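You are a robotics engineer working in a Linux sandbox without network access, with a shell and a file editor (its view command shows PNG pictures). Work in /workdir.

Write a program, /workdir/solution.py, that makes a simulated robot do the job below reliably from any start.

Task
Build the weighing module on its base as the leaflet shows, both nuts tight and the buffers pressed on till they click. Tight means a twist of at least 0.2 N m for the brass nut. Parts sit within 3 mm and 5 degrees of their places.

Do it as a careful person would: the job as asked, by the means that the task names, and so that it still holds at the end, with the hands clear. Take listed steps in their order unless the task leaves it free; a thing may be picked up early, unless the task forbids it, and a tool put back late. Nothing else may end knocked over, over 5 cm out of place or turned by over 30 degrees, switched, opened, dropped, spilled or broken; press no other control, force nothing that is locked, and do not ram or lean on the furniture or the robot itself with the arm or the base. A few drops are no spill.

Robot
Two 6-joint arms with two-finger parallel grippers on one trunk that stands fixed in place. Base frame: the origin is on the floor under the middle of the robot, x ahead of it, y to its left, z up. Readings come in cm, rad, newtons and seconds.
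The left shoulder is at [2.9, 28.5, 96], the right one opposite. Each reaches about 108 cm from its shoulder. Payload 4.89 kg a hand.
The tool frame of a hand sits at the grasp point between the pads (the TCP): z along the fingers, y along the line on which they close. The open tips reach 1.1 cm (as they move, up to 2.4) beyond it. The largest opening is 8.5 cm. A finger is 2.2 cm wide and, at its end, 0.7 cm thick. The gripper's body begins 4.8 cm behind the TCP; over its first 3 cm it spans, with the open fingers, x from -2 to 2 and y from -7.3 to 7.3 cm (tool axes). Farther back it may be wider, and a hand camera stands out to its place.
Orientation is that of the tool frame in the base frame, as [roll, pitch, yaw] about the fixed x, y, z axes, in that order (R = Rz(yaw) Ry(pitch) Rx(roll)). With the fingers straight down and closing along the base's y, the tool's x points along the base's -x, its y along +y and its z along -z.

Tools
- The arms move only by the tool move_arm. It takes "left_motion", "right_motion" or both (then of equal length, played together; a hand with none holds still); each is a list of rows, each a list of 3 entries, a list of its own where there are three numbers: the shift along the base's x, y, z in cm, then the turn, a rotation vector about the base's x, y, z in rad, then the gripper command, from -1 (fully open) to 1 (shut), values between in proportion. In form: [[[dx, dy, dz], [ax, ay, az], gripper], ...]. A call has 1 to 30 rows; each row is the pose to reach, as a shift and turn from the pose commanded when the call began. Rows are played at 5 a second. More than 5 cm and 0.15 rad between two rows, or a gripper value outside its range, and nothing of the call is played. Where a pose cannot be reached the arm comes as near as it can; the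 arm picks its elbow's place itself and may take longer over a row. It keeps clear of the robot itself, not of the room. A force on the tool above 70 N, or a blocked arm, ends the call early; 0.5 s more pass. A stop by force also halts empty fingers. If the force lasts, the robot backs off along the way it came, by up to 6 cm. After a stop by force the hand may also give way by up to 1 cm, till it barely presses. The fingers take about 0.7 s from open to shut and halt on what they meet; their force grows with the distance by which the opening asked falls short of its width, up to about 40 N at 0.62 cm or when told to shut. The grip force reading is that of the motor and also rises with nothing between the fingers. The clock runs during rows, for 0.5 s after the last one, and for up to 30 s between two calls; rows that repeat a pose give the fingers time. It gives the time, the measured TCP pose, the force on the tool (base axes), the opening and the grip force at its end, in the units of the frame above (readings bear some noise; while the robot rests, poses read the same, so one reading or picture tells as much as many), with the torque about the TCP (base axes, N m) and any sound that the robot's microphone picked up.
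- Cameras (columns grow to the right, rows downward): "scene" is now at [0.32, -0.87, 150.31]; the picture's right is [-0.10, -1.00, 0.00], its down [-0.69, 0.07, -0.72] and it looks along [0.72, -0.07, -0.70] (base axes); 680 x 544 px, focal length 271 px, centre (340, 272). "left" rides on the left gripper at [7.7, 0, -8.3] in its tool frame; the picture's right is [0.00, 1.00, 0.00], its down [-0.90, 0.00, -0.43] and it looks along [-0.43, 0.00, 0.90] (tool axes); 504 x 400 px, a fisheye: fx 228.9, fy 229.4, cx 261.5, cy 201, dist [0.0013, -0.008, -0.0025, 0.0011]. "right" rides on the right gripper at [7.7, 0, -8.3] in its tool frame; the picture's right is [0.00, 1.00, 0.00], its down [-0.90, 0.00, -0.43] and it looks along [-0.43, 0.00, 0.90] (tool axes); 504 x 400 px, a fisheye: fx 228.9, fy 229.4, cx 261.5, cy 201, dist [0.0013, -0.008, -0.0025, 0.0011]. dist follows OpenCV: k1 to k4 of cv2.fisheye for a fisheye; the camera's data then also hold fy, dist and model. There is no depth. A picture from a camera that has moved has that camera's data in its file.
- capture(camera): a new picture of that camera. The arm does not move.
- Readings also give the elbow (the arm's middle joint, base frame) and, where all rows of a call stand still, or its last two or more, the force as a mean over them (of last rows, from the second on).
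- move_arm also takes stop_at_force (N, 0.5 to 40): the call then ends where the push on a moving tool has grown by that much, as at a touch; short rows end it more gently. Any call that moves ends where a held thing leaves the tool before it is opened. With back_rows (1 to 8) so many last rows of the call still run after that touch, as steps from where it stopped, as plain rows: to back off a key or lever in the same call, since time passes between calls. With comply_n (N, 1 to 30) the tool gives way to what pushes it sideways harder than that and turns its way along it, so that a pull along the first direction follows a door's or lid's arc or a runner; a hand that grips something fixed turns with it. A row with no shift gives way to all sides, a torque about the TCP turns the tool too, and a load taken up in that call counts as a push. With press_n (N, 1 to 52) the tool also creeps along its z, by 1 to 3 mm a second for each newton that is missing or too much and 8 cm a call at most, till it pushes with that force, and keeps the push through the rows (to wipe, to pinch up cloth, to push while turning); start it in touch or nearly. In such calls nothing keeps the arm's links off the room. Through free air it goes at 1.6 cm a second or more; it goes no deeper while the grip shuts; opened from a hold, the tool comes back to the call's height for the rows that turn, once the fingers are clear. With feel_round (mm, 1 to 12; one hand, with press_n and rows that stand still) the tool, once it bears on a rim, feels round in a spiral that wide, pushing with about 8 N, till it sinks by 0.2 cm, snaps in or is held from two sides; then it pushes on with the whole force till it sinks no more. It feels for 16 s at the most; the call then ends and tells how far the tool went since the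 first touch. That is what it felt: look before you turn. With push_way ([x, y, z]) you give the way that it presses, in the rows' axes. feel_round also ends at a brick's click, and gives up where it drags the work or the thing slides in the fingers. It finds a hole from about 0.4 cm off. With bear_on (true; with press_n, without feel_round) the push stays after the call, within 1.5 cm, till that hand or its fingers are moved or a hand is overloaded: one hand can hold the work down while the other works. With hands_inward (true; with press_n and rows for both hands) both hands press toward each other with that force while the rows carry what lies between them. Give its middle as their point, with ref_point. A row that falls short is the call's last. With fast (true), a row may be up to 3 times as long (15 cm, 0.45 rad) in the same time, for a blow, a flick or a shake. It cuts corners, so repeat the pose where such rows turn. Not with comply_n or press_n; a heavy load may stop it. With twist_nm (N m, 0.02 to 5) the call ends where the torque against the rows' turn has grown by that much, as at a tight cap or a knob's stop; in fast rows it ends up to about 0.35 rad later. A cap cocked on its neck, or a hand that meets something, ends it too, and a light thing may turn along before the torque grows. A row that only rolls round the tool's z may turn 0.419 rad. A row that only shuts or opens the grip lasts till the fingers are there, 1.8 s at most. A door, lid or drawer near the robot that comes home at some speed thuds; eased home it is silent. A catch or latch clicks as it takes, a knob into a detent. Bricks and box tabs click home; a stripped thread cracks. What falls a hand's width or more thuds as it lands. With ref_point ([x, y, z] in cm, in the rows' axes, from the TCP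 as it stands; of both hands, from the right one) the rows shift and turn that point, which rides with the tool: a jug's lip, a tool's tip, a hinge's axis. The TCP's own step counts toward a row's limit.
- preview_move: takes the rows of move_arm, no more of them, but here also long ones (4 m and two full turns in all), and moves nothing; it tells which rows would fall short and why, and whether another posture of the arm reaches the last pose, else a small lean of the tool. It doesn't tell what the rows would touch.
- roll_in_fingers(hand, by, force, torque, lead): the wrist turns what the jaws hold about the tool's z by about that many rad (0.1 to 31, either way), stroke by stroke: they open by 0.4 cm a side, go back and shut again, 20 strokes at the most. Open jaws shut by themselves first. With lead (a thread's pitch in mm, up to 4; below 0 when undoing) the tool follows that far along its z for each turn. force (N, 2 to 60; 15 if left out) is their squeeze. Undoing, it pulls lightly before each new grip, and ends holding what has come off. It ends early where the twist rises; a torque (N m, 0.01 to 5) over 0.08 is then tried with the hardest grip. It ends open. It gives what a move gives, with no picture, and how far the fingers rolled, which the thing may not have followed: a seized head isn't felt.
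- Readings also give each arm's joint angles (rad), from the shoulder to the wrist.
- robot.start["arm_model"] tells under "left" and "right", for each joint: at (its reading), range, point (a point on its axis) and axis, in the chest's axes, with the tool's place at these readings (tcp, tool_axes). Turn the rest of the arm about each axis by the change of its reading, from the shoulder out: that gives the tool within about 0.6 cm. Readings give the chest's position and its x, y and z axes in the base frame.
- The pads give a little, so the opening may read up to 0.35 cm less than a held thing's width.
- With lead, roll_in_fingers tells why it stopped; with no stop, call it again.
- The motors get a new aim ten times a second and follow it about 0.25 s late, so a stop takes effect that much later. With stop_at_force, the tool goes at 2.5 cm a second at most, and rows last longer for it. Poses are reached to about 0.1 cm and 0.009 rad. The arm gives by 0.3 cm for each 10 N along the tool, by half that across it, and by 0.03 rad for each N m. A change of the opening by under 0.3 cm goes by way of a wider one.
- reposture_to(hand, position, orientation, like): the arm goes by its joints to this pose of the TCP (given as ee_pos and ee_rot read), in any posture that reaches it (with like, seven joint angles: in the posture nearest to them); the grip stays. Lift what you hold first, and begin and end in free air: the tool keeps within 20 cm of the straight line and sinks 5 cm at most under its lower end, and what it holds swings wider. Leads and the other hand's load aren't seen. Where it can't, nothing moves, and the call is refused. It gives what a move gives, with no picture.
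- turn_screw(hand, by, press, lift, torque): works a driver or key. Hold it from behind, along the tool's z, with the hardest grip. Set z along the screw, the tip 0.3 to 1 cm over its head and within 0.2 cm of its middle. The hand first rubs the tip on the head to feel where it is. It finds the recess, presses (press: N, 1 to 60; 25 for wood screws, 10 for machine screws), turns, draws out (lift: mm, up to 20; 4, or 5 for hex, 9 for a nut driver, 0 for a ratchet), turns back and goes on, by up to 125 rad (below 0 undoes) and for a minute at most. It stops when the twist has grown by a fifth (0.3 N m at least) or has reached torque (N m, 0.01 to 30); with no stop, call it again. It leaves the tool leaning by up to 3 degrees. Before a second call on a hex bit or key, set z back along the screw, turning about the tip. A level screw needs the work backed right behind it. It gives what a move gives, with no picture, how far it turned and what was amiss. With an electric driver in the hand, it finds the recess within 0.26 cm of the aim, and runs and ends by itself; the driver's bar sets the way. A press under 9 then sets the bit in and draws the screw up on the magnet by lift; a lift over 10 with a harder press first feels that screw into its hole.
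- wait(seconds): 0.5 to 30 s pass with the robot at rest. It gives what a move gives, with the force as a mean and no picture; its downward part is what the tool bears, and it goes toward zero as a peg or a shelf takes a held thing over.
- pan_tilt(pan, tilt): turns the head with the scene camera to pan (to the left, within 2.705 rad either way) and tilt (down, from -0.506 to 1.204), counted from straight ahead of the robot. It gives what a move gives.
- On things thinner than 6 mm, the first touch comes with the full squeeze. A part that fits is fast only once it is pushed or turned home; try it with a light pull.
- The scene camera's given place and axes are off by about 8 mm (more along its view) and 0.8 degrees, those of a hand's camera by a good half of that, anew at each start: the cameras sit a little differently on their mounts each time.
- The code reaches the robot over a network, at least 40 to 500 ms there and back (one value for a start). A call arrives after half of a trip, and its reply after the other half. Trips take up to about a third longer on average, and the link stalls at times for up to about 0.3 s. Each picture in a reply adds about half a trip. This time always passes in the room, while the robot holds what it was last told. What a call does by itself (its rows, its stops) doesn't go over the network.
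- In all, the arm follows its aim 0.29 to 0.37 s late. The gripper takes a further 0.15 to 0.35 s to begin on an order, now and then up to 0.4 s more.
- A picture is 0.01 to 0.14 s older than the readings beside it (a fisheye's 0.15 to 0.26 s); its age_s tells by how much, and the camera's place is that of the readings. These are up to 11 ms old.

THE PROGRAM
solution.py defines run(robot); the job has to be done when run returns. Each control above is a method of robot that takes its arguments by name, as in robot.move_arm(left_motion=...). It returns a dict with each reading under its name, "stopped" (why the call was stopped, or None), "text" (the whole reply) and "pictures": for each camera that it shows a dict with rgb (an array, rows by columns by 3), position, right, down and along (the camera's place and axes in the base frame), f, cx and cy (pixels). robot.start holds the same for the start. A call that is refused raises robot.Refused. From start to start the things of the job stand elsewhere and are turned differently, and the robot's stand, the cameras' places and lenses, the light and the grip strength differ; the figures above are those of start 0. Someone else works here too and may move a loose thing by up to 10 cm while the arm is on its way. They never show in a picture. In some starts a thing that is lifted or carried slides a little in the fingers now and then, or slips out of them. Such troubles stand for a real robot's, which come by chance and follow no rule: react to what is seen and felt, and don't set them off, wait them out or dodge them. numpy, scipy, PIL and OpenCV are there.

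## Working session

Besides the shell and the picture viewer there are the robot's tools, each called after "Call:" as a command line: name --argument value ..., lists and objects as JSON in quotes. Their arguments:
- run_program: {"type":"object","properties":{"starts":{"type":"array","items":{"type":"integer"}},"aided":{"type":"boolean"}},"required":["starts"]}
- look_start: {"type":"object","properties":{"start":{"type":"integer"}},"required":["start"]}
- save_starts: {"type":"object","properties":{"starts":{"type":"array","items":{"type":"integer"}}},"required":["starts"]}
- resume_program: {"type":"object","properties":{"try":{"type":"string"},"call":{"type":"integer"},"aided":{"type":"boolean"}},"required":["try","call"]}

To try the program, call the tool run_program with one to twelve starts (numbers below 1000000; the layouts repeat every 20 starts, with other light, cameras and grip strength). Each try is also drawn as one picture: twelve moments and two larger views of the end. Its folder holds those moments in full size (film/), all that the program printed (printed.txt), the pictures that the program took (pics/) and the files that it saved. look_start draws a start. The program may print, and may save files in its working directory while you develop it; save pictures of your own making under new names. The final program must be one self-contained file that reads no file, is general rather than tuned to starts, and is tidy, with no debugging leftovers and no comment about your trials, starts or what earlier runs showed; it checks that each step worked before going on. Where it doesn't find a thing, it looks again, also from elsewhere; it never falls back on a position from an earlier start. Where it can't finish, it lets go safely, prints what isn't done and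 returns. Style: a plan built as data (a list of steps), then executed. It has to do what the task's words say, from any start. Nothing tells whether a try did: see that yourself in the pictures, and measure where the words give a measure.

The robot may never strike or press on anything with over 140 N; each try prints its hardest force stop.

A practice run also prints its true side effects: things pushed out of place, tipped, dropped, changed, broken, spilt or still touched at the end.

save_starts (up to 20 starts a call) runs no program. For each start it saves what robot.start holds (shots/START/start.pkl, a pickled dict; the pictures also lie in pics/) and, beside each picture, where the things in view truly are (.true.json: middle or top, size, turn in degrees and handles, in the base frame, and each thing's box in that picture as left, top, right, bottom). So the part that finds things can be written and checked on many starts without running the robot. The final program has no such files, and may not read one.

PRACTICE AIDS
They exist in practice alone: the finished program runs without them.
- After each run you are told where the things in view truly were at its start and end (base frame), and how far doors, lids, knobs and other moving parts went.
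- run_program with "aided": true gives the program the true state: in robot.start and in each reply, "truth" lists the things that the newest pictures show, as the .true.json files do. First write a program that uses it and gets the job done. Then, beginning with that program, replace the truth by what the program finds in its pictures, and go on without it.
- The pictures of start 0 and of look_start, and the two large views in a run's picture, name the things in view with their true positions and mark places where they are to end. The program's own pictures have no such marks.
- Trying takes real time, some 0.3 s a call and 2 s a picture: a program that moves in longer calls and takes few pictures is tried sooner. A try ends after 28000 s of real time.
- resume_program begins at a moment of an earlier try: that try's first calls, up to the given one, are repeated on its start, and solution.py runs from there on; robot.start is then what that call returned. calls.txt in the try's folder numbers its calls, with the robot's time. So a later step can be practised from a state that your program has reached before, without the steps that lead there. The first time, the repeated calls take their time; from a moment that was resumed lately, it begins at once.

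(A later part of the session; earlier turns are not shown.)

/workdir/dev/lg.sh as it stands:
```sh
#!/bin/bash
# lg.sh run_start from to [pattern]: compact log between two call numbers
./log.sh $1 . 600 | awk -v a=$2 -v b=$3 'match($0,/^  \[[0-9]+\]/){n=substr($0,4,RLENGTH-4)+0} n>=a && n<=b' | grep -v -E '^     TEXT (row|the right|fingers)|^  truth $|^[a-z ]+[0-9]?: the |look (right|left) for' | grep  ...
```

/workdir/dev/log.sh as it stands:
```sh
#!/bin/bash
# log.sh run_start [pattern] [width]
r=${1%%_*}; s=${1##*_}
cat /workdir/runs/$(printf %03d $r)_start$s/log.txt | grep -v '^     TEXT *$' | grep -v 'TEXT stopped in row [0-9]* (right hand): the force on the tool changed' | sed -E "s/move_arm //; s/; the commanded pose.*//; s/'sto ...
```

```bash
cd /workdir/dev && ./lg.sh 21_47 360 500 'press_n|saf: 3|dragged' 150; for r in 20_35 20_36 20_37 20_33 20_31 21_39 21_40 21_41 21_42 21_43 21_44 21_48 21_49; do ./lg.sh $r 0 2000 'dragged|study' 140 | grep -A1 dragged | grep -v '^--' | sed -E 's/\(.*//' | paste - - | cut -c1-170 | head -3; done
```

```text
  [369] t1310 r {saf: 3} [81.22,-16.27,79.65] r[3.141,0.7,2.095] F=[0.4,0.1,0.3] M=[-0.01,0.04,0.01] w=0.02 row 23: FORCE
  [370] t1316 r {'press_n': 4} [75.77,-13.05,77.6] r[-3.142,0.7,2.093] F=[0.1,0.0,0.0] M=[-0.03,0.02,-0.03] w=0.02  
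  dragged pan buffer [ 82.  -17.1  76.3] -> [ 76.6 -14.   76.3]
  [386] t1367 r {saf: 3} [81.43,-16.09,79.64] r[3.138,-0.703,-1.042] F=[0.7,-0.3,0.4] M=[0.02,-0.02,0.0] w=0.0 row 22: FORCE
  [387] t1369 r {'press_n': 4} [80.73,-14.83,79.37] r[3.136,-0.703,-1.042] F=[1.0,-0.4,-0.1] M=[-0.04,0.01,-0.02] w=0.0  
  dragged pan buffer [ 82.1 -17.   76.3] -> [ 81.4 -15.8  76.3]
  [403] t1420 r {saf: 3} [80.56,-15.6,79.5] r[-3.136,-0.869,-0.53] F=[0.2,0.2,0.0] M=[-0.01,-0.01,-0.02] w=0.0 row 23: FORCE
  [404] t1426 r {'press_n': 4} [73.93,-11.77,76.36] r[-3.138,-0.875,-0.524] F=[1.8,0.2,3.5] M=[-0.02,-0.1,-0.02] w=0.0  
  dragged pan buffer [ 82.  -16.3  76.3] -> [ 75.4 -12.5  76.3]
  [420] t1481 r {saf: 3} [81.08,-14.6,79.54] r[-3.134,-0.869,-0.529] F=[-1.1,-0.7,0.8] M=[0.08,0.02,0.06] w=0.02 row 23: FORCE
  [421] t1487 r {'press_n': 4} [74.73,-14.57,77.22] r[3.138,-0.865,-0.522] F=[-0.2,-0.1,-0.3] M=[-0.01,-0.01,-0.02] w=0.02  
  dragged pan buffer [ 81.8 -15.1  76.4] -> [ 75.5 -15.1  76.4]
  [440] t1558 l {saf: 3} [81.05,-15.27,79.56] r[-3.136,-0.868,-0.005] F=[0.2,-1.0,1.0] M=[-0.01,0.01,0.01] w=0.0 row 24: FORCE
  [441] t1563 l {'press_n': 4} [74.77,-15.22,77.5] r[3.131,-0.867,0.007] F=[-0.8,-0.7,-0.1] M=[-0.01,-0.01,0.03] w=0.0  
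  dragged pan buffer [ 81.8 -15.3  76.3] -> [ 75.5 -15.3  76.3]
  [459] t1631 r {saf: 3} [81.55,-14.78,79.78] r[-3.14,0.548,-3.14] F=[-0.4,0.2,0.8] M=[-0.01,-0.02,0.03] w=0.0 row 23: FORCE
  [460] t1636 r {'press_n': 4} [75.9,-14.77,78.03] r[-3.14,0.55,-3.14] F=[0.2,0.6,-0.3] M=[-0.01,0.03,0.01] w=0.0  
  dragged pan buffer [ 81.7 -14.7  76.3] -> [ 76.1 -14.7  76.3]
  [477] t1697 r {saf: 3} [81.56,-13.81,79.44] r[-3.138,0.55,-3.138] F=[-0.7,0.1,0.2] M=[0.0,0.02,-0.02] w=0.02 row 25: FORCE
  [478] t1701 r {'press_n': 4} [77.37,-13.85,77.58] r[-3.138,0.55,-3.138] F=[-1.1,0.2,-0.8] M=[-0.02,0.0,-0.02] w=0.02  
  dragged pan buffer [ 81.  -14.2  76.3] -> [ 76.8 -14.2  76.3]
  dragged pan buffer [ 88.7 -13.3  76.1] -> [ 90.1 -13.3  76.1]	  study pan buffer [ 90.1 -13.3] False TRUTH [80.6,-19.2,82.1] yaw -46.0 tilt 0; [89.7,-9.3,82.1] yaw 133.
  dragged pan buffer [ 88.7 -13.2  76.4] -> [ 90.5 -14.3  76.4]	  study pan buffer [ 90.5 -14.3] False TRUTH [80.6,-19.2,82.1] yaw -46.0 tilt 0; [89.7,-9.3,82.1] yaw 133.
  dragged brass nut [ 93.8 -25.5  76.4] -> [ 95.6 -24.5  76.4]	  study brass nut [ 95.6 -24.5] True centre [ 95.32 -24.69  76.29] 
  dragged brass nut [ 95.3 -24.7  76.3] -> [ 95.9 -24.3  76.3]	  study brass nut [ 95.9 -24.3] True centre [ 95.89 -24.38  76.29] 
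  dragged brass nut [ 82.7 -17.3  76.8] -> [ 75.  -17.3  76.8]	  study brass nut [ 75.  -17.3] True centre [ 80.89 -16.69  76.82] 
  dragged brass nut [ 80.9 -16.7  76.8] -> [ 73.9 -16.6  76.8]	  study brass nut [ 73.9 -16.6] True centre [ 76.42 -14.97  74.9 ] 
```

```bash
cd /workdir; ls; ls dev; wc -l dev/p*.py
```

```text
dev
pics
runs
shots
solution.py
start0
tools_list.py
v
bak17
bak19
bak20
bak21
build.py
c1.py
c2.py
c3.py
c4.py
c5.py
c6.py
c7.py
calib0.py
cam.py
col.py
devtail.py
dims.py
e1.py
e2.py
e3.py
e4.py
e5.py
e6.py
e7.py
e8.py
e9.py
edit.py
layouts.py
lg.sh
lib.py
log.sh
motion0.py
p1_geom.py
p2_parts.py
p3_vision.py
p4_arm.py
p5_bench.py
p5_locate.py
p6_plan.py
p7_job.py
p8_run.py
show.py
sum26.sh
t1.py
t10.py
t11.py
t12.py
t13.py
t14.py
t15.py
t16.py
t17.py
t18.py
t19.py
t2.py
t20.py
t21.py
t22.py
t23.py
t24.py
t25.py
t26.py
t27.py
t28.py
t29.py
t3.py
t30.py
t31.py
t32.py
t33.py
t34.py
t35.py
t36.py
t37.py
t4.py
t40.py
t41.py
t42.py
t5.py
t6.py
t7.py
t8.py
t9.py
zoom.py
   209 dev/p1_geom.py
   185 dev/p2_parts.py
   369 dev/p3_vision.py
   144 dev/p4_arm.py
   140 dev/p5_bench.py
   120 dev/p5_locate.py
   332 dev/p6_plan.py
   620 dev/p7_job.py
     9 dev/p8_run.py
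  2128 total
```

```bash
cd /workdir/dev; cat p1_geom.py p2_parts.py
```

```text
import collections
import contextlib
import copy
import functools
import itertools
import math
from dataclasses import dataclass

import cv2
import numpy as np
from scipy import ndimage
from scipy.spatial.transform import Rotation

# ----------------------------------------------------------------------------
# Frames (4 x 4 matrices, lengths in cm)
# ----------------------------------------------------------------------------


def frame(shift=(0, 0, 0), turn=(0, 0, 0)):
    """A pose from a shift and a rotation vector."""
    pose = np.eye(4)
    pose[:3, :3] = cv2.Rodrigues(np.array(turn, float))[0]
    pose[:3, 3] = shift
    return pose


def flat(x, y, z, yaw=0.0):
    return frame((x, y, z), (0, 0, yaw))


def inverse(pose):
    out = np.eye(4)
    out[:3, :3] = pose[:3, :3].T
    out[:3, 3] = -pose[:3, :3].T @ pose[:3, 3]
    return out


def apply(pose, points):
    return np.asarray(points, float) @ pose[:3, :3].T + pose[:3, 3]


def shifted(pose, dx=0.0, dy=0.0, dz=0.0):
    return frame((dx, dy, dz)) @ pose


def about(pivot, change, pose):
    """The pose after a change that is given in the pivot's frame."""
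    return pivot @ change @ inverse(pivot) @ pose


def turn_between(a, b):
    return Rotation.from_matrix(b[:3, :3] @ a[:3, :3].T).as_rotvec()


def blend(a, b, share):
    """The pose that lies that share of the way from a to b."""
    pose = frame(turn=share * turn_between(a, b)) @ a
    pose[:3, 3] = a[:3, 3] + share * (b[:3, 3] - a[:3, 3])
    return pose


def yaw_of(pose):
    return math.atan2(pose[1, 0] - pose[0, 1], pose[0, 0] + pose[1, 1])


def tilt_of(pose):
    return math.acos(np.clip(pose[2, 2], -1, 1))


def wrap(angle, period=2 * math.pi):
    return (angle + period / 2) % period - period / 2


def norm(vector):
    return float(np.linalg.norm(vector))


FINGERS_DOWN = frame(turn=(0, math.pi, 0))


def tool_pose(point, yaw=0.0, lean=0.0):
    """Fingers down at `point`, swung away from the hand's camera by `lean`."""
    return flat(*point, yaw) @ frame(turn=(0, -lean, 0)) @ FINGERS_DOWN


# ----------------------------------------------------------------------------
# Shapes: solids that hide things, and edges that show in a picture
# ----------------------------------------------------------------------------


def ring(count):
    angles = np.linspace(0, 2 * math.pi, count, endpoint=False)
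    return np.c_[np.cos(angles), np.sin(angles), np.zeros(count)]


class Shape:
    STEP = 0.16

    def __init__(self):
        self.boxes, self.rounds = [], []
        self.points, self.tangents = np.zeros((0, 3)), np.zeros((0, 3))

    def _add(self, points, tangents):
        self.points = np.vstack([self.points, points])
        self.tangents = np.vstack([self.tangents, tangents])
        return self

    def line(self, a, b, step=STEP):
        a, b = np.array(a, float), np.array(b, float)
        length = norm(b - a)
        along = np.linspace(0.15, length - 0.15, max(2, int(length / step))) / length
        return self._add(a + along[:, None] * (b - a), np.tile((b - a) / length, (len(along), 1)))

    def face(self, corners, step=STEP):
        for a, b in zip(corners, corners[1:] + corners[:1]):
            self.line(a, b, step)
        return self

    def loop(self, corners, z, step=STEP):
        return self.face([(*corner, z) for corner in corners], step)

    def prism(self, corners, z0, z1, step=STEP):
        for corner in corners:
            self.line((*corner, z0), (*corner, z1), step)
        return self.loop(corners, z0, step).loop(corners, z1, step)

    def circle(self, x, y, z, r):
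        outward = ring(max(20, int(50 * r)))
        return self._add((x, y, z) + r * outward, np.cross((0, 0, 1), outward))

    def box(self, x0, x1, y0, y1, z0, z1):
        self.boxes.append((np.array([x0, y0, z0], float), np.array([x1, y1, z1], float)))
        return self

    def round(self, x, y, z0, z1, r0, r1=None):
        self.rounds.append((x, y, z0, z1, r0, r0 if r1 is None else r1))
        return self

    def edges(self, eye):
        """Points and tangents of the fixed edges and of the outlines seen from `eye`."""
        points, tangents = [self.points], [self.tangents]
        for x, y, z0, z1, r0, r1 in self.rounds:
            away = math.hypot(eye[0] - x, eye[1] - y)
            cosine = (r0 + (r1 - r0) * (eye[2] - z0) / (z1 - z0)) / max(away, 1e-6)
            if abs(cosine) > 0.7 or z1 - z0 < 0.4:
                continue
            along = np.linspace(0.1, 0.9, 10)[:, None]
            for side in (-1, 1):
                a = math.atan2(eye[1] - y, eye[0] - x) + side * math.acos(cosine)
                foot = np.array([x + r0 * math.cos(a), y + r0 * math.sin(a), z0])
                top = np.array([x + r1 * math.cos(a), y + r1 * math.sin(a), z1])
                points.append(foot + along * (top - foot))
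                tangents.append(np.tile((top - foot) / norm(top - foot), (len(along), 1)))
        return np.vstack(points), np.vstack(tangents)

    def hides(self, eye, points, grow=-0.02):
        """Which of the points lie behind a solid, seen from `eye`."""
        way = points - eye
        way[np.abs(way) < 1e-9] = 1e-9
        hidden = np.zeros(len(points), bool)
        for low, high in self.boxes:
            a, b = (low - grow - eye) / way, (high + grow - eye) / way
            enter, leave = np.minimum(a, b).max(1), np.maximum(a, b).min(1)
            hidden |= (enter < leave) & (enter < 1) & (leave > 0)
        for x, y, z0, z1, r0, r1 in self.rounds:
            off = eye[:2] - (x, y)
            square = (way[:, :2] ** 2).sum(1)
            middle = -(way[:, :2] @ off) / square
            spread = middle ** 2 - (off @ off - (min(r0, r1) + grow) ** 2) / square
            half = np.sqrt(np.maximum(spread, 0))
            a, b = (z0 - grow - eye[2]) / way[:, 2], (z1 + grow - eye[2]) / way[:, 2]
            enter = np.maximum(middle - half, np.minimum(a, b))
            leave = np.minimum(middle + half, np.maximum(a, b))
            hidden |= (enter < leave) & (enter < 1) & (leave > 0)
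        return hidden

    def contains(self, points, margin, or_under=False):
        """Which of the points lie in a solid, or within `margin` of one."""
        inside, floor = np.zeros(len(points), bool), margin + (99 if or_under else 0)
        for low, high in self.boxes:
            inside |= (points < high + margin).all(1) & (points > low - (margin, margin, floor)).all(1)
        for x, y, z0, z1, r0, r1 in self.rounds:
            near = np.hypot(points[:, 0] - x, points[:, 1] - y) < max(r0, r1) + margin
            inside |= near & (points[:, 2] < z1 + margin) & (points[:, 2] > z0 - floor)
        return inside

    def surface(self, step):
        """Points along the edges of the boxes and round the round solids."""
        clouds = []
        for low, high in self.boxes:
            spans = [np.linspace(a, b, max(2, math.ceil((b - a) / step) + 1)) for a, b in zip(low, high)]
            cloud = np.stack(np.meshgrid(*spans, indexing="ij"), -1).reshape(-1, 3)
            clouds.append(cloud[((cloud == low) | (cloud == high)).sum(1) >= 2])
        for x, y, z0, z1, r0, r1 in self.rounds:
            for share in np.linspace(0, 1, math.ceil((z1 - z0) / step) + 1):
                clouds.append((x, y, z0 + share * (z1 - z0)) + (r0 + share * (r1 - r0)) * ring(16 if r0 > 0.5 else 6))
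        return np.vstack(clouds)

    def bounds(self):
        corners = [corner for box in self.boxes for corner in box]
        for x, y, z0, z1, r0, r1 in self.rounds:
            corners += [(x - max(r0, r1), y - max(r0, r1), z0), (x + max(r0, r1), y + max(r0, r1), z1)]
        return np.min(corners, 0), np.max(corners, 0)


def rectangle(half_x, half_y):
    return [(-half_x, -half_y), (half_x, -half_y), (half_x, half_y), (-half_x, half_y)]


# ----------------------------------------------------------------------------
# The parts. Each has its foot at z = 0 and its length along x.
# ----------------------------------------------------------------------------

PIN, HOLE = 0.3, 0.34
PLATE = 1.4    # height of the base's top face
CORNERS = [(x, y) for x in (5.0, -5.0) for y in (4.5, -4.5)]


@dataclass(frozen=True)
class Grip:
    """A place to hold a standing part: the pads lie along `yaw`, `width` apart, their tips at height `z`."""
    x: float
    y: float
    z: float
    yaw: float
    width: float
    cost: float = 0.0
    for_fitting: bool = True    # near enough to the holes to push the part home


def grips_all_round(z, width):
    return [Grip(0, 0, z, yaw, width) for yaw in np.arange(0, math.pi - 0.01, math.pi / 10)]


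@dataclass(frozen=True)
class Look:
    """What to go by in a picture. Of a shiny part, only the face that is turned up shows in the part's colour."""
    edges: Shape
    outline: Shape
    up: tuple = (0, 0, 0)


@dataclass(eq=False)
class Kind:
    name: str
    colour: str
    looks: list
    period: float                # turn about z that changes nothing; 0 if round
    grips: list = ()
    waist: float = 0.5           # height of the middle of the faces that the grips take
    flat_grips: list = ()        # x, y and thickness of places to pinch foot and top
    holes: tuple = (0, 0, 0)     # midway between the holes that take the pins

    def __post_init__(self):
        self.shape = self.looks[0].edges
        self.surface = self.shape.surface(0.8)
        self.low, self.high = self.shape.bounds()
        self.middle = (self.low + self.high) / 2
        self.radius = norm(self.high[:2])

    def look(self, pose):
        return max(self.looks, key=lambda look: pose[2, :3] @ look.up)


def slab(half_x, half_y, z0, z1, step=Shape.STEP):
    return Shape().prism(rectangle(half_x, half_y), z0, z1, step).box(-half_x, half_x, -half_y, half_y, z0, z1)


def base_kind():
    shape = slab(10.5, 6.5, 0.4, PLATE, 0.3)
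    shape.round(-7.2, 0, PLATE, 5.5, PIN).round(-5.0, 0, PLATE, 3.9, PIN).round(3.2, 0, PLATE, 2.3, 0.65)
    return Kind("base", "slate", [Look(shape, slab(10.5, 6.5, 0.4, PLATE, 0.3))], 2 * math.pi)


def spacer_kind():
    shape = slab(2.2, 1.5, 0, 1.0).circle(-1.1, 0, 1.0, HOLE).circle(1.1, 0, 1.0, HOLE)
    grips = [Grip(0, 0, 0.18, 0, 3.0), Grip(0, 0, 0.18, math.pi / 2, 4.4, 0.3)]
    return Kind("spacer block", "blue", [Look(shape, shape)], math.pi, grips, flat_grips=[(0, 0.5, 1.0), (0, -0.5, 1.0)])


def cell_kind():
    def look(up, across):
        middle = np.array([0, 1.5 * up[1], 1.1 + 1.1 * up[2]])
        corners = [middle + (x, 0, 0) + side * np.array(across) for x, side in rectangle(6.7, 1)]
        edges = Shape().face(corners).box(-6.7, 6.7, -1.5, 1.5, 0, 2.2).round(3.0, 0, 2.2, 3.7, PIN).round(5.2, 0, 2.2, 5.1, PIN)
        if up[2]:
            edges.circle(-5.2, 0, middle[2], HOLE).circle(-3.0, 0, middle[2], HOLE).loop(rectangle(1.6, 1.2), 2.35)
        skin = np.array(corners + [corners[0] - 0.01 * np.array(up)])
        return Look(edges, Shape().face(corners).box(*np.c_[skin.min(0), skin.max(0)].ravel()), up)

    looks = [look((0, 0, side), (0, 1.5, 0)) for side in (1, -1)] + [look((0, side, 0), (0, 0, 1.1)) for side in (1, -1)]
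    grips = [Grip(x, 0, 0.3, 0, 3.0, abs(x) / 4, x < -3) for x in (0, -2, 2, -4.1, 4.1)]
    return Kind("load cell", "steel", looks, 2 * math.pi, grips, 1.1, [(0, 0, 2.35), (-2.9, 0, 2.2)], (-4.1, 0, 0))


def nut_kind():
    shape = Shape().round(0, 0, 0.55, 1.6, 1.325).round(0, 0, 0, 0.39, 0.6)
    shape.circle(0, 0, 0.55, 1.325).circle(0, 0, 1.6, 1.325).circle(0, 0, 1.6, 0.32).circle(0, 0, 0, 0.6).circle(0, 0, 0, 0.32)
    return Kind("brass nut", "brass", [Look(shape, shape)], 0, grips_all_round(0.35, 2.65), 1.075, [(0, 0, 1.6)])


def carrier_kind():
    half = [(-5.8, -5.4), (-4.2, -5.4), (-4.2, -1.5), (4.2, -1.5), (4.2, -5.4), (5.8, -5.4)]
    corners = half + [(-x, -y) for x, y in half]
    shape, outline = Shape(), Shape()
    for body in (shape, outline):
        body.prism(corners, 0, 1.0, 0.22).box(-5.8, 5.8, -1.5, 1.5, 0, 1.0)
        body.box(-5.8, -4.2, -5.4, 5.4, 0, 1.0).box(4.2, 5.8, -5.4, 5.4, 0, 1.0)
    for x in (-2.2, 0, 2.2):
        shape.circle(x, 0, 1.0, HOLE)
    for x, y in CORNERS:
        shape.round(x, y, 1.0, 1.9, PIN)
    by_arms = [Grip(x, y * 0.65, 0.18, math.pi / 2, 1.6, 2.0, False) for x, y in CORNERS]
    flat_grips = [(x, 0, 1.0) for x in (-5, 0, 5)]
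    return Kind("pan carrier", "red", [Look(shape, outline)], math.pi, [Grip(0, 0, 0.18, 0, 3.0)] + by_arms, flat_grips=flat_grips)


def buffer_kind():
    shape = Shape().round(0, 0, 0, 2.1, 0.89).round(0, 0, 2.1, 3.1, 0.54, 0.21)
    shape.circle(0, 0, 0, 0.89).circle(0, 0, 2.1, 0.89).circle(0, 0, 3.1, 0.21)
    return Kind("pan buffer", "black", [Look(shape, shape)], 0, grips_all_round(0.5, 1.78), 1.1, [(0, 0, 3.1)])


def pan_kind():
    shape = Shape().loop(rectangle(7, 6), 2.0, 0.3).loop(rectangle(6.7, 5.7), 2.0, 0.3).box(-7, 7, -6, 6, 0, 0.5)
    for side in (-1, 1):
        shape.box(*sorted((6.7 * side, 7 * side)), -6, 6, 0, 2.0).box(-7, 7, *sorted((5.7 * side, 6 * side)), 0, 2.0)
    for x, y in CORNERS:
        shape.circle(x, y, 0.5, 0.58)
    rim = Shape().loop(rectangle(7, 6), 2.0, 0.3).box(-7, 7, -6, 6, 1.99, 2.0)
    by_walls = [Grip(0, y, 0.72, 0, 0.3) for y in (-5.85, 5.85)] + [Grip(x, 0, 0.72, math.pi / 2, 0.3, 0.2) for x in (-6.85, 6.85)]
    flat_grips = [(grip.x, grip.y, 2.0) for grip in by_walls]
    return Kind("weighing pan", "steel", [Look(shape, rim, (0, 0, 1))], math.pi, by_walls, 1.2, flat_grips)


BASE, SPACER, CELL, NUT = base_kind(), spacer_kind(), cell_kind(), nut_kind()
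CARRIER, BUFFER, PAN = carrier_kind(), buffer_kind(), pan_kind()
LOOSE_KINDS = (PAN, CELL, CARRIER, SPACER, NUT, BUFFER)


@dataclass(eq=False)
class Part:
    kind: Kind
    pose: np.ndarray
    score: float = 1.0
    fallen: bool = False    # it does not simply stand on the bench

    @property
    def centre(self):
        return apply(self.pose, self.kind.middle)

    def covers(self, point):
        """Whether the part takes up that place, seen from above."""
        above, below = apply(inverse(self.pose), [(*point[:2], 999), (*point[:2], 0)])
        return bool(self.kind.shape.hides(above, below[None], 0.4)[0])

    def holds(self, points, depth):
        """Which of the points lie that deep inside the part."""
        return self.kind.shape.contains(apply(inverse(self.pose), points), -depth, self.kind is BASE)

    def is_near(self, points, margin):
        """Which of the points lie within `margin` of the part, or under it where it is level."""
        size, centre = norm(self.kind.high - self.kind.middle) + margin, self.centre
        near = (np.abs(points[:, :2] - centre[:2]) < size).all(1) & (points[:, 2] < centre[2] + size)
        if near.any():
            near[near] = self.kind.shape.contains(apply(inverse(self.pose), points[near]), margin, tilt_of(self.pose) < 0.3)
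        return near


def distance(a, b):
    return math.hypot(a[0] - b[0], a[1] - b[1])


# ----------------------------------------------------------------------------
# The gripper, in the tool frame
# ----------------------------------------------------------------------------

FULL_OPENING = 8.5


def tip_reach(opening):
    """How far the fingertips reach beyond the TCP; they swing on an arc."""
    return 0.95 * math.sqrt(5.7 ** 2 - (opening / 2 - 0.55) ** 2) - 3.01


def finger_shape(opening):
    tip, shape = tip_reach(opening), Shape()
    for side in (-1, 1):
        for half_x, y0, y1, z0, z1 in ((1.1, 0, 0.75, 3.75, 0), (0.8, 0.7, 1.5, 4, 0.8), (1.9, 0.2, 2.6, 7, 3.2)):
            span = sorted((side * (opening / 2 + y0), side * (opening / 2 + y1)))
            shape.box(-half_x, half_x, *span, tip - z0, tip - z1)
    return shape
```

```bash
cd /workdir/dev; cat p3_vision.py
```

```text
# ----------------------------------------------------------------------------
# Pictures
# ----------------------------------------------------------------------------


def ramp(value, low, high):
    return np.clip((value - low) / (high - low), 0, 1)


def sample(image, pixels, mode=cv2.INTER_LINEAR):
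    pixels = pixels.astype(np.float32)
    if pixels.ndim == 2:
        return sample(image, pixels[:, None], mode)[:, 0]
    return cv2.remap(image, pixels[..., 0], pixels[..., 1], mode, borderMode=cv2.BORDER_REPLICATE)


def picture_pose(picture):
    axes = np.stack([picture["right"], picture["down"], picture["along"]], 1)
    return frame(picture["position"], Rotation.from_matrix(axes).as_rotvec())


class Camera:
    """A hand's camera: its given mount, the correction of that mount, and the bench's hue in it."""

    def __init__(self, picture, tool):
        self.mount, self.count = np.eye(4), 0
        self.correction = np.eye(4)
        self.hue = None
        self.note_mount(picture, tool)

    def note_mount(self, picture, tool):
        """Average the given mount over the pictures, as each reading bears some noise."""
        self.count += 1
        self.mount = blend(self.mount, inverse(tool) @ picture_pose(picture), 1 / self.count)


class View:
    """A fisheye picture, its colours divided by that of the bench."""

    LAST_CLEAR_ROW = 288

    def __init__(self, picture, camera, opening, bench_points):
        self.lens, self.camera, self.fingers = picture, camera, finger_shape(opening)
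        self.given = picture_pose(picture)
        self.tool = self.given @ inverse(camera.mount)
        rgb = cv2.GaussianBlur(np.asarray(picture["rgb"], np.float32), (0, 0), 0.6)
        self.image = rgb / self._bench_colour(rgb, bench_points)
        logs = np.log(cv2.GaussianBlur(self.image, (0, 0), 0.6) + 0.05)
        self.redness, self.blueness = logs[..., 0] - logs[..., 1], logs[..., 2] - logs[..., 1]
        self.lightness = logs.mean(2)
        self.maps = {}

    def _bench_colour(self, rgb, bench_points):
        colours = sample(rgb, self.pixels(bench_points[self.shows(bench_points)].reshape(-1, 3))) + 1
        hues = np.log(colours[:, [0, 2]] / colours[:, 1:2])
        hue = np.median(hues, 0) if self.camera.hue is None else self.camera.hue
        alike = np.ones(len(hues), bool)
        for width in (0.09, 0.06, 0.04):
            near = np.linalg.norm(hues - hue, axis=1) < width
            if near.sum() >= 10:
                alike, hue = near, np.median(hues[near], 0)
        self.camera.hue = hue
        return (np.median(colours[alike, 1]) * np.exp([hue[0], 0, hue[1]])).astype(np.float32)

    @property
    def pose(self):
        return self.given @ self.camera.correction

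    def project(self, points):
        """Pixels of points that are given in the camera's frame."""
        x, y, z = points[..., 0], points[..., 1], points[..., 2]
        off_axis = np.hypot(x, y) + 1e-9
        angle = np.arctan2(off_axis, z)
        k, a2 = self.lens["dist"], angle * angle
        scale = angle * (1 + a2 * (k[0] + a2 * (k[1] + a2 * (k[2] + a2 * k[3])))) / off_axis
        return np.stack([self.lens["cx"] + self.lens["f"] * scale * x, self.lens["cy"] + self.lens["fy"] * scale * y], -1)

    def pixels(self, points):
        return self.project(apply(inverse(self.pose), points))

    def shows(self, points, others=(), grown=-0.02):
        """Which points are in the picture and behind neither the fingers nor the other parts."""
        u, v = self.pixels(points).T
        clear = (v > 5) & (v < self.LAST_CLEAR_ROW) & (np.hypot(u - self.lens["cx"], v - self.lens["cy"]) < 232)
        for shape, pose, grow in [(self.fingers, self.tool, 0.12)] + [(p.kind.shape, p.pose, grown) for p in others]:
            into = inverse(pose)
            clear &= ~shape.hides(apply(into, self.pose[:3, 3]), apply(into, points), grow)
        return clear

    def tint(self, colour):
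        """For each pixel, from 0 to 1, how much it is of that colour."""
        if colour not in self.maps:
            red, blue, light = self.redness, self.blueness, self.lightness
            pale = (1 - ramp(np.abs(red - blue), 0.3, 0.55)) * (1 - ramp(red - 0.1, 0.25, 0.5))
            self.maps[colour] = {
                "bench": lambda: (1 - ramp(np.hypot(red, blue), 0.05, 0.1)) * ramp(light, -0.9, -0.65),
                "blue": lambda: ramp(blue - red, 0.3, 0.7),
                "red": lambda: ramp(red + 0.5 * blue, 0.3, 0.7) * ramp(red - blue, 0.2, 0.4),
                "brass": lambda: ramp(0.3 * red - blue, 0.15, 0.6) * (1 - ramp(red + 0.7 * blue, 0.2, 0.5)),
                "black": lambda: ramp(-light - ramp(cv2.GaussianBlur(blue - red, (0, 0), 0.8), 0.025, 0.17), 0.6, 1.1) * pale,
                "steel": lambda: ramp(red + 0.3 * blue, 0.03, 0.1) * ramp(red - blue, -0.11, -0.05) * pale * ramp(light, -1.15, -0.85),
                "slate": lambda: ramp(blue, 0.04, 0.13) * ramp(-light, 0.1, 0.35) * pale,
            }[colour]().astype(np.float32)
        return self.maps[colour]


# ----------------------------------------------------------------------------
# Fitting a part's edges to pictures
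# ----------------------------------------------------------------------------


@dataclass
class Edges:
    """Edge points of a part as one picture would show them."""
    points: np.ndarray
    pixels: np.ndarray
    normals: np.ndarray     # across the edge in the picture; outward on the outline
    outer: np.ndarray
    share: float            # of the part's edge points, those that nothing else hides


def expected_edges(view, shape, pose, others):
    to_camera = inverse(view.pose) @ pose
    eye = inverse(to_camera)[:3, 3]
    points, tangents = shape.edges(eye)
    front = ~shape.hides(eye, points)
    points, tangents = points[front], tangents[front]
    shown = view.shows(apply(pose, points), others)
    points, tangents = points[shown], tangents[shown]
    side = np.cross(points - eye, tangents)
    side *= 0.04 / (np.linalg.norm(side, axis=1, keepdims=True) + 1e-9)
    this, that = (shape.hides(eye, eye + 3 * (points + way - eye), 0) for way in (side, -side))
    side[this] *= -1
    pixels = view.project(apply(to_camera, points))
    along = view.project(apply(to_camera, points + 0.05 * tangents)) - pixels
    normals = along[:, ::-1] * (-1, 1) / (np.linalg.norm(along, axis=1, keepdims=True) + 1e-9)
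    normals[((view.project(apply(to_camera, points + side)) - pixels) * normals).sum(1) < 0] *= -1
    return Edges(points, pixels, normals, this != that, shown.mean() if len(shown) else 0.0)


def find_steps(image, edges, reach, falling):
    """Across each edge point: where the picture changes most within `reach` pixels, and how strongly."""
    steps = np.arange(-reach - 1, reach + 1.01, 0.5)
    line = edges.pixels[:, None] + steps[None, :, None] * edges.normals[:, None]
    beside = (edges.normals[:, ::-1] * (-1, 1))[:, None]
    profile = sum(sample(image, line + k * beside, cv2.INTER_CUBIC) for k in (-0.8, 0, 0.8)) / 3
    change = profile[:, :-2] - profile[:, 2:]
    if not falling:
        change = np.linalg.norm(change, axis=2) / np.sqrt(profile[:, 1:-1].mean(2) + 0.1)
    before, here, after = change[:, :-2], change[:, 1:-1], change[:, 2:]
    steps = steps[2:-2]
    peaks = np.where((here >= before) & (here >= after), here, 0) * np.exp(-0.5 * (steps / reach) ** 2)
    rows, best = np.arange(len(peaks)), peaks.argmax(1)
    before, here, after = before[rows, best], here[rows, best], after[rows, best]
    offset = steps[best] + 0.25 * (before - after) / np.minimum(before - 2 * here + after, -1e-6)
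    return offset, np.where(peaks[rows, best] > 0, here, 0)


def crowded(edges):
    """Inner edge points that run too close beside another edge to be told from it."""
    apart = edges.pixels[None] - edges.pixels[:, None]
    across = np.abs((apart * edges.normals[:, None]).sum(2))
    close = (across > 0.7) & (across < 2.6) & (np.linalg.norm(apart, axis=2) < 4)
    return (close & (np.abs(edges.normals @ edges.normals.T) > 0.95)).any(1) & ~edges.outer


def match_edges(view, kind, pose, others, reach, by_colour):
    """The part's edge points, where the picture has them, their normals and their weights."""
    look = kind.look(pose)
    edges = expected_edges(view, look.outline if by_colour or kind is BASE else look.edges, pose, others)
    if len(edges.points) < 4:
        return np.zeros((0, 3)), np.zeros((0, 2)), np.zeros((0, 2)), np.zeros(0)
    offset, strength = find_steps(view.tint(kind.colour) if by_colour else view.image, edges, reach, by_colour)
    weight = ramp(strength, 0.05, 0.2) if by_colour else ramp(strength, 0.025, 0.1)
    use = edges.outer if by_colour or kind in (BASE, BUFFER) else ~crowded(edges)
    found = edges.pixels + offset[:, None] * edges.normals
    return edges.points[use], found[use], edges.normals[use], weight[use]


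WIDE = ((20, True), (14, True), (10, True))
COARSE = ((9, True), (6, True), (3.5, True), (2, False), (1.5, False))
FINE = ((3, False), (2, False), (1.5, False), (1.5, False))


def fit(views, kind, arrange, spread, stages, others=()):
    """Parameters x, within about `spread` of zero, for which the kind's edges match the views.

    arrange(x) gives the part's pose; it may also adjust the cameras.
    """
    x, prior = np.zeros(len(spread)), np.diag(1 / np.square(spread))
    for reach, by_colour in stages:
        pose = arrange(x)
        matches = [match_edges(view, kind, pose, others, reach, by_colour) for view in views]
        weight = np.concatenate([match[3] for match in matches])

        def misfit(x):
            pose = arrange(x)
            return np.concatenate([((view.project(apply(inverse(view.pose) @ pose, points)) - found) * normals).sum(1)
                                   for view, (points, found, normals, _) in zip(views, matches)])

        error = misfit(x)
        slope = np.stack([(misfit(x + 1e-5 * unit) - error) / 1e-5 for unit in np.eye(len(x))], 1)
        step = np.zeros(len(x))
        for width in (1.0, 0.5, 0.3, 0.3):
            trust = (weight / (1 + ((error + slope @ step) / (width * reach)) ** 2))[:, None] * slope
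            step = -np.linalg.solve(trust.T @ slope + prior, trust.T @ error + prior @ x)
        x = x + step
    return arrange(x)


def agreement(view, kind, pose, others=()):
    """From 0 to 1, how well the picture bears out the part at that pose; and the share of it in sight."""
    edges = expected_edges(view, kind.look(pose).outline, pose, others)
    if edges.outer.sum() < 8:
        return 0.0, 0.0
    pixels, normals = edges.pixels[edges.outer], edges.normals[edges.outer]
    tint = view.tint(kind.colour)
    colour = np.clip(sample(tint, pixels - 2.2 * normals) - 0.7 * sample(tint, pixels + 2.2 * normals), 0, 1).mean()
    points, found, _, weight = match_edges(view, kind, pose, others, 2.5, False)
    off = np.linalg.norm(found - view.pixels(apply(pose, points)), axis=1)
    edge = (weight * np.exp(-0.5 * (off / 0.9) ** 2)).sum() / max(len(off), 1)
    return math.sqrt(colour * edge), edges.share


def bench_around(view, kind, pose, others):
    """The share of the bench's colour just outside the part's outline."""
    edges = expected_edges(view, kind.shape, pose, others)
    scale = view.lens["f"] / norm(pose[:3, 3] - view.pose[:3, 3])
    around = (edges.pixels + (2 + 0.5 * scale) * edges.normals)[edges.outer]
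    return float(sample(view.tint("bench"), around).mean()) if len(around) else 0.0


def fit_standing(views, kind, pose, others=(), stages=COARSE, slide=1.0):
    """The pose of a part that may have slid and turned on what it stands on."""
    pivot = frame(apply(pose, kind.middle))
    upright_round = kind.period == 0 and abs(pose[2, 2]) > 0.99
    spread = (slide, slide, 1e-6 if upright_round else 0.2 * slide)
    return fit(views, kind, lambda x: about(pivot, flat(x[0], x[1], 0, x[2]), pose), spread, stages, others)


def fit_free(views, kind, pose, others):
    """The pose of a part that may also sit high or askew."""
    pivot, tilt = frame(apply(pose, kind.middle)), 0.03 if kind.radius > 3 else 0.003
    spread = (0.4, 0.4, 0.4, tilt, tilt, 0.1 if kind.period else 1e-6)
    poses = [fit(views, kind, lambda x: about(pivot, frame(x[:3], x[3:]), pose), spread, stages, others) for stages in (FINE, COARSE)]
    return max(poses, key=lambda pose: sum(agreement(view, kind, pose, others)[0] for view in views))


def fit_turned(views, part, pivot, others):
    """The pose of a part that may have turned about a pin."""
    poses = [fit(views, part.kind, lambda x: about(pivot, flat(x[0], x[1], 0, x[2]), part.pose), (0.03, 0.03, 0.05), stages, others)
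             for stages in (FINE, COARSE)]
    return max(poses, key=lambda pose: sum(agreement(view, part.kind, pose, others)[0] for view in views))


def fit_held(view, held, width):
    """Where the picture has the part in the fingers, which may have slid or swung between the pads."""
    kind, start = held.kind, view.tool @ held.pose
    pads = view.tool @ frame((0, 0, tip_reach(width) - 0.8))

    def best(starts, spread, stages):
        poses = [fit([view], kind, lambda x: about(pads, frame(x[:3], x[3:]), pose), spread, each) for pose in starts for each in stages]
        return max(((agreement(view, kind, pose)[0], pose) for pose in poses), key=lambda pair: pair[0])

    firm_score, firm = best([start], (0.3, 0.03, 0.03, 0.003, 0.005, 0.01), (FINE, COARSE))
    slides = [frame((x, 0, z), (0, swing, 0)) for x, z, swing in ((0, 0.6, 0), (0.6, 0.3, 0), (-0.6, 0.3, 0), (0, 0.2, 0.2), (0, 0.2, -0.2))]
    loose_spread = (0.5, 0.03, 0.5, 0.003, 0.2, 0.01)
    score, loose = max(best([firm], loose_spread, [FINE]), best([about(pads, slide, start) for slide in slides], loose_spread, [COARSE + FINE[2:]]),
                       key=lambda pair: pair[0])
    ends = np.array([kind.low, kind.high]) if kind.period else np.array([(0, 0, 0), (0, 0, kind.high[2])])
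    slid = np.linalg.norm(apply(loose, ends) - apply(firm, ends), axis=1).max() > 0.25 and score > firm_score + 0.02
    return (loose, score) if slid else (firm, firm_score)


# ----------------------------------------------------------------------------
# Finding parts on the bench
# ----------------------------------------------------------------------------

GRID = 0.2


def grid_points(x0, x1, y0, y1, z, step):
    x, y = np.meshgrid(np.arange(x0, x1 + 1e-6, step), np.arange(y0, y1 + 1e-6, step), indexing="ij")
    return np.stack([x, y, np.full_like(x, z)], -1)


def footprint_kernel(outline, yaw):
    """Positive over what the outline covers from above, negative on a ring round that."""
    half = GRID * math.ceil((norm(outline.bounds()[1][:2]) + 1.0) / GRID)
    points = grid_points(-half, half, -half, half, -1, GRID)
    inside = outline.hides(np.array([0, 0, 1e4]), apply(flat(0, 0, 0, -yaw), points.reshape(-1, 3)), 0).reshape(points.shape[:2])
    around = (cv2.distanceTransform(np.uint8(~inside), cv2.DIST_L2, 3) * GRID < 1.0) & ~inside
    return (inside / inside.sum() - 0.8 * around / around.sum()).astype(np.float32)


def candidates(view, kind, level, region, others):
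    """Poses at which the picture, laid onto the bench, has a patch of the kind's colour and form."""
    outline = kind.looks[0].outline
    points = grid_points(*region, level + np.mean(outline.bounds(), 0)[2], GRID)
    shown = view.shows(points.reshape(-1, 3), others).reshape(points.shape[:2])
    tint = sample(view.tint(kind.colour), view.pixels(points)) * shown.astype(np.float32)
    if tint.max() < 0.5:
        return []
    yaws = np.arange(0, math.pi, math.pi / 18) if kind.period else [0.0]
    scores = np.stack([cv2.filter2D(tint, -1, footprint_kernel(outline, yaw), borderType=cv2.BORDER_CONSTANT) for yaw in yaws])
    best, found = scores.max(0), []
    while best.max() > 0.35 and len(found) < 8:
        i, j = np.unravel_index(best.argmax(), best.shape)
        found.append(flat(*points[i, j, :2], level, yaws[scores[:, i, j].argmax()]))
        best[np.linalg.norm(points[..., :2] - points[i, j, :2], axis=2) < max(kind.radius, 1.6)] = 0
    return found


def marks_match(view, pose, others):
    """How much of the load cell's holes and pins the picture has where this pose puts them."""
    points, found, _, weight = match_edges(view, CELL, pose, others, 2, False)
    marks = np.linalg.norm(points[:, None] - CELL.look(pose).outline.points, axis=2).min(1, initial=9) > 0.35
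    marks &= np.abs(points[:, 0]) > 2
    off = np.linalg.norm(found - view.pixels(apply(pose, points)), axis=1)
    return (weight * np.exp(-0.5 * off ** 2))[marks].sum() / max(marks.sum(), 1)


def hole_darkness(view, pose, others):
    """How much darker than the face round them the picture is where this pose puts the load cell's holes."""
    up, darkness = CELL.look(pose).up[2], []
    for x in (-5.2, -3.0) if up else ():
        inside, around = (apply(pose, (x, 0, 1.1 + 1.1 * up) + radius * ring(12)) for radius in (0.17, 0.75))
        if view.shows(around, others).all():
            darkness.append(np.median(sample(view.lightness, view.pixels(around))) - sample(view.lightness, view.pixels(inside)).mean())
    return float(np.clip(np.mean(darkness), 0, 1)) if darkness else 0.25


def pins_match(view, pose, others):
    """From -0.5 to 0.5: whether the carrier's face that is in sight has pins, or has none, as this pose says."""
    side = np.sign(apply(inverse(pose), view.pose[:3, 3])[2])
    spots = apply(pose, [(x, y, 0.5 + 0.75 * side) for x, y in CORNERS])
    spots = spots[view.shows(spots, others)]
    return side * (0.5 - sample(view.tint("red"), view.pixels(spots)).mean()) if len(spots) else 0.0


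def rate(view, kind, pose, others):
    """How sure a sighting is, and the share of the part that is in sight.

    Only its marks tell the load cell's ends apart, and only its pins the carrier's faces.
    """
    score, share = agreement(view, kind, pose, others)
    if kind is CELL:
        score = 0.75 * score + 0.45 * marks_match(view, pose, others) + 0.25 * (hole_darkness(view, pose, others) - 0.25)
    if kind is CARRIER:
        score *= 0.9 + 0.3 * pins_match(view, pose, others)
    return score, share


def detect(view, kind, level, region, others=()):
    """The parts of a kind that the picture shows standing on the bench, in a region (x0, x1, y0, y1)."""
    parts = []
    for pose in candidates(view, kind, level, region, others):
        for turn in (0, kind.period / 2) if kind in (CELL, PAN) else (0,):
            fitted = fit_standing([view], kind, pose @ flat(0, 0, 0, turn), others)
            score, share = rate(view, kind, fitted, others)
            if score > (0.45 if kind.period else 0.55) and share > 0.6 and bench_around(view, kind, fitted, others) > 0.5:
                parts.append(Part(kind, fitted, score))
    kept = []
    for part in sorted(parts, key=lambda part: -part.score):
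        if all(distance(part.centre, other.centre) > 1.1 * kind.high[1] + 0.5 + 2 * (kind is CELL) for other in kept):
            kept.append(part)
    return kept
```

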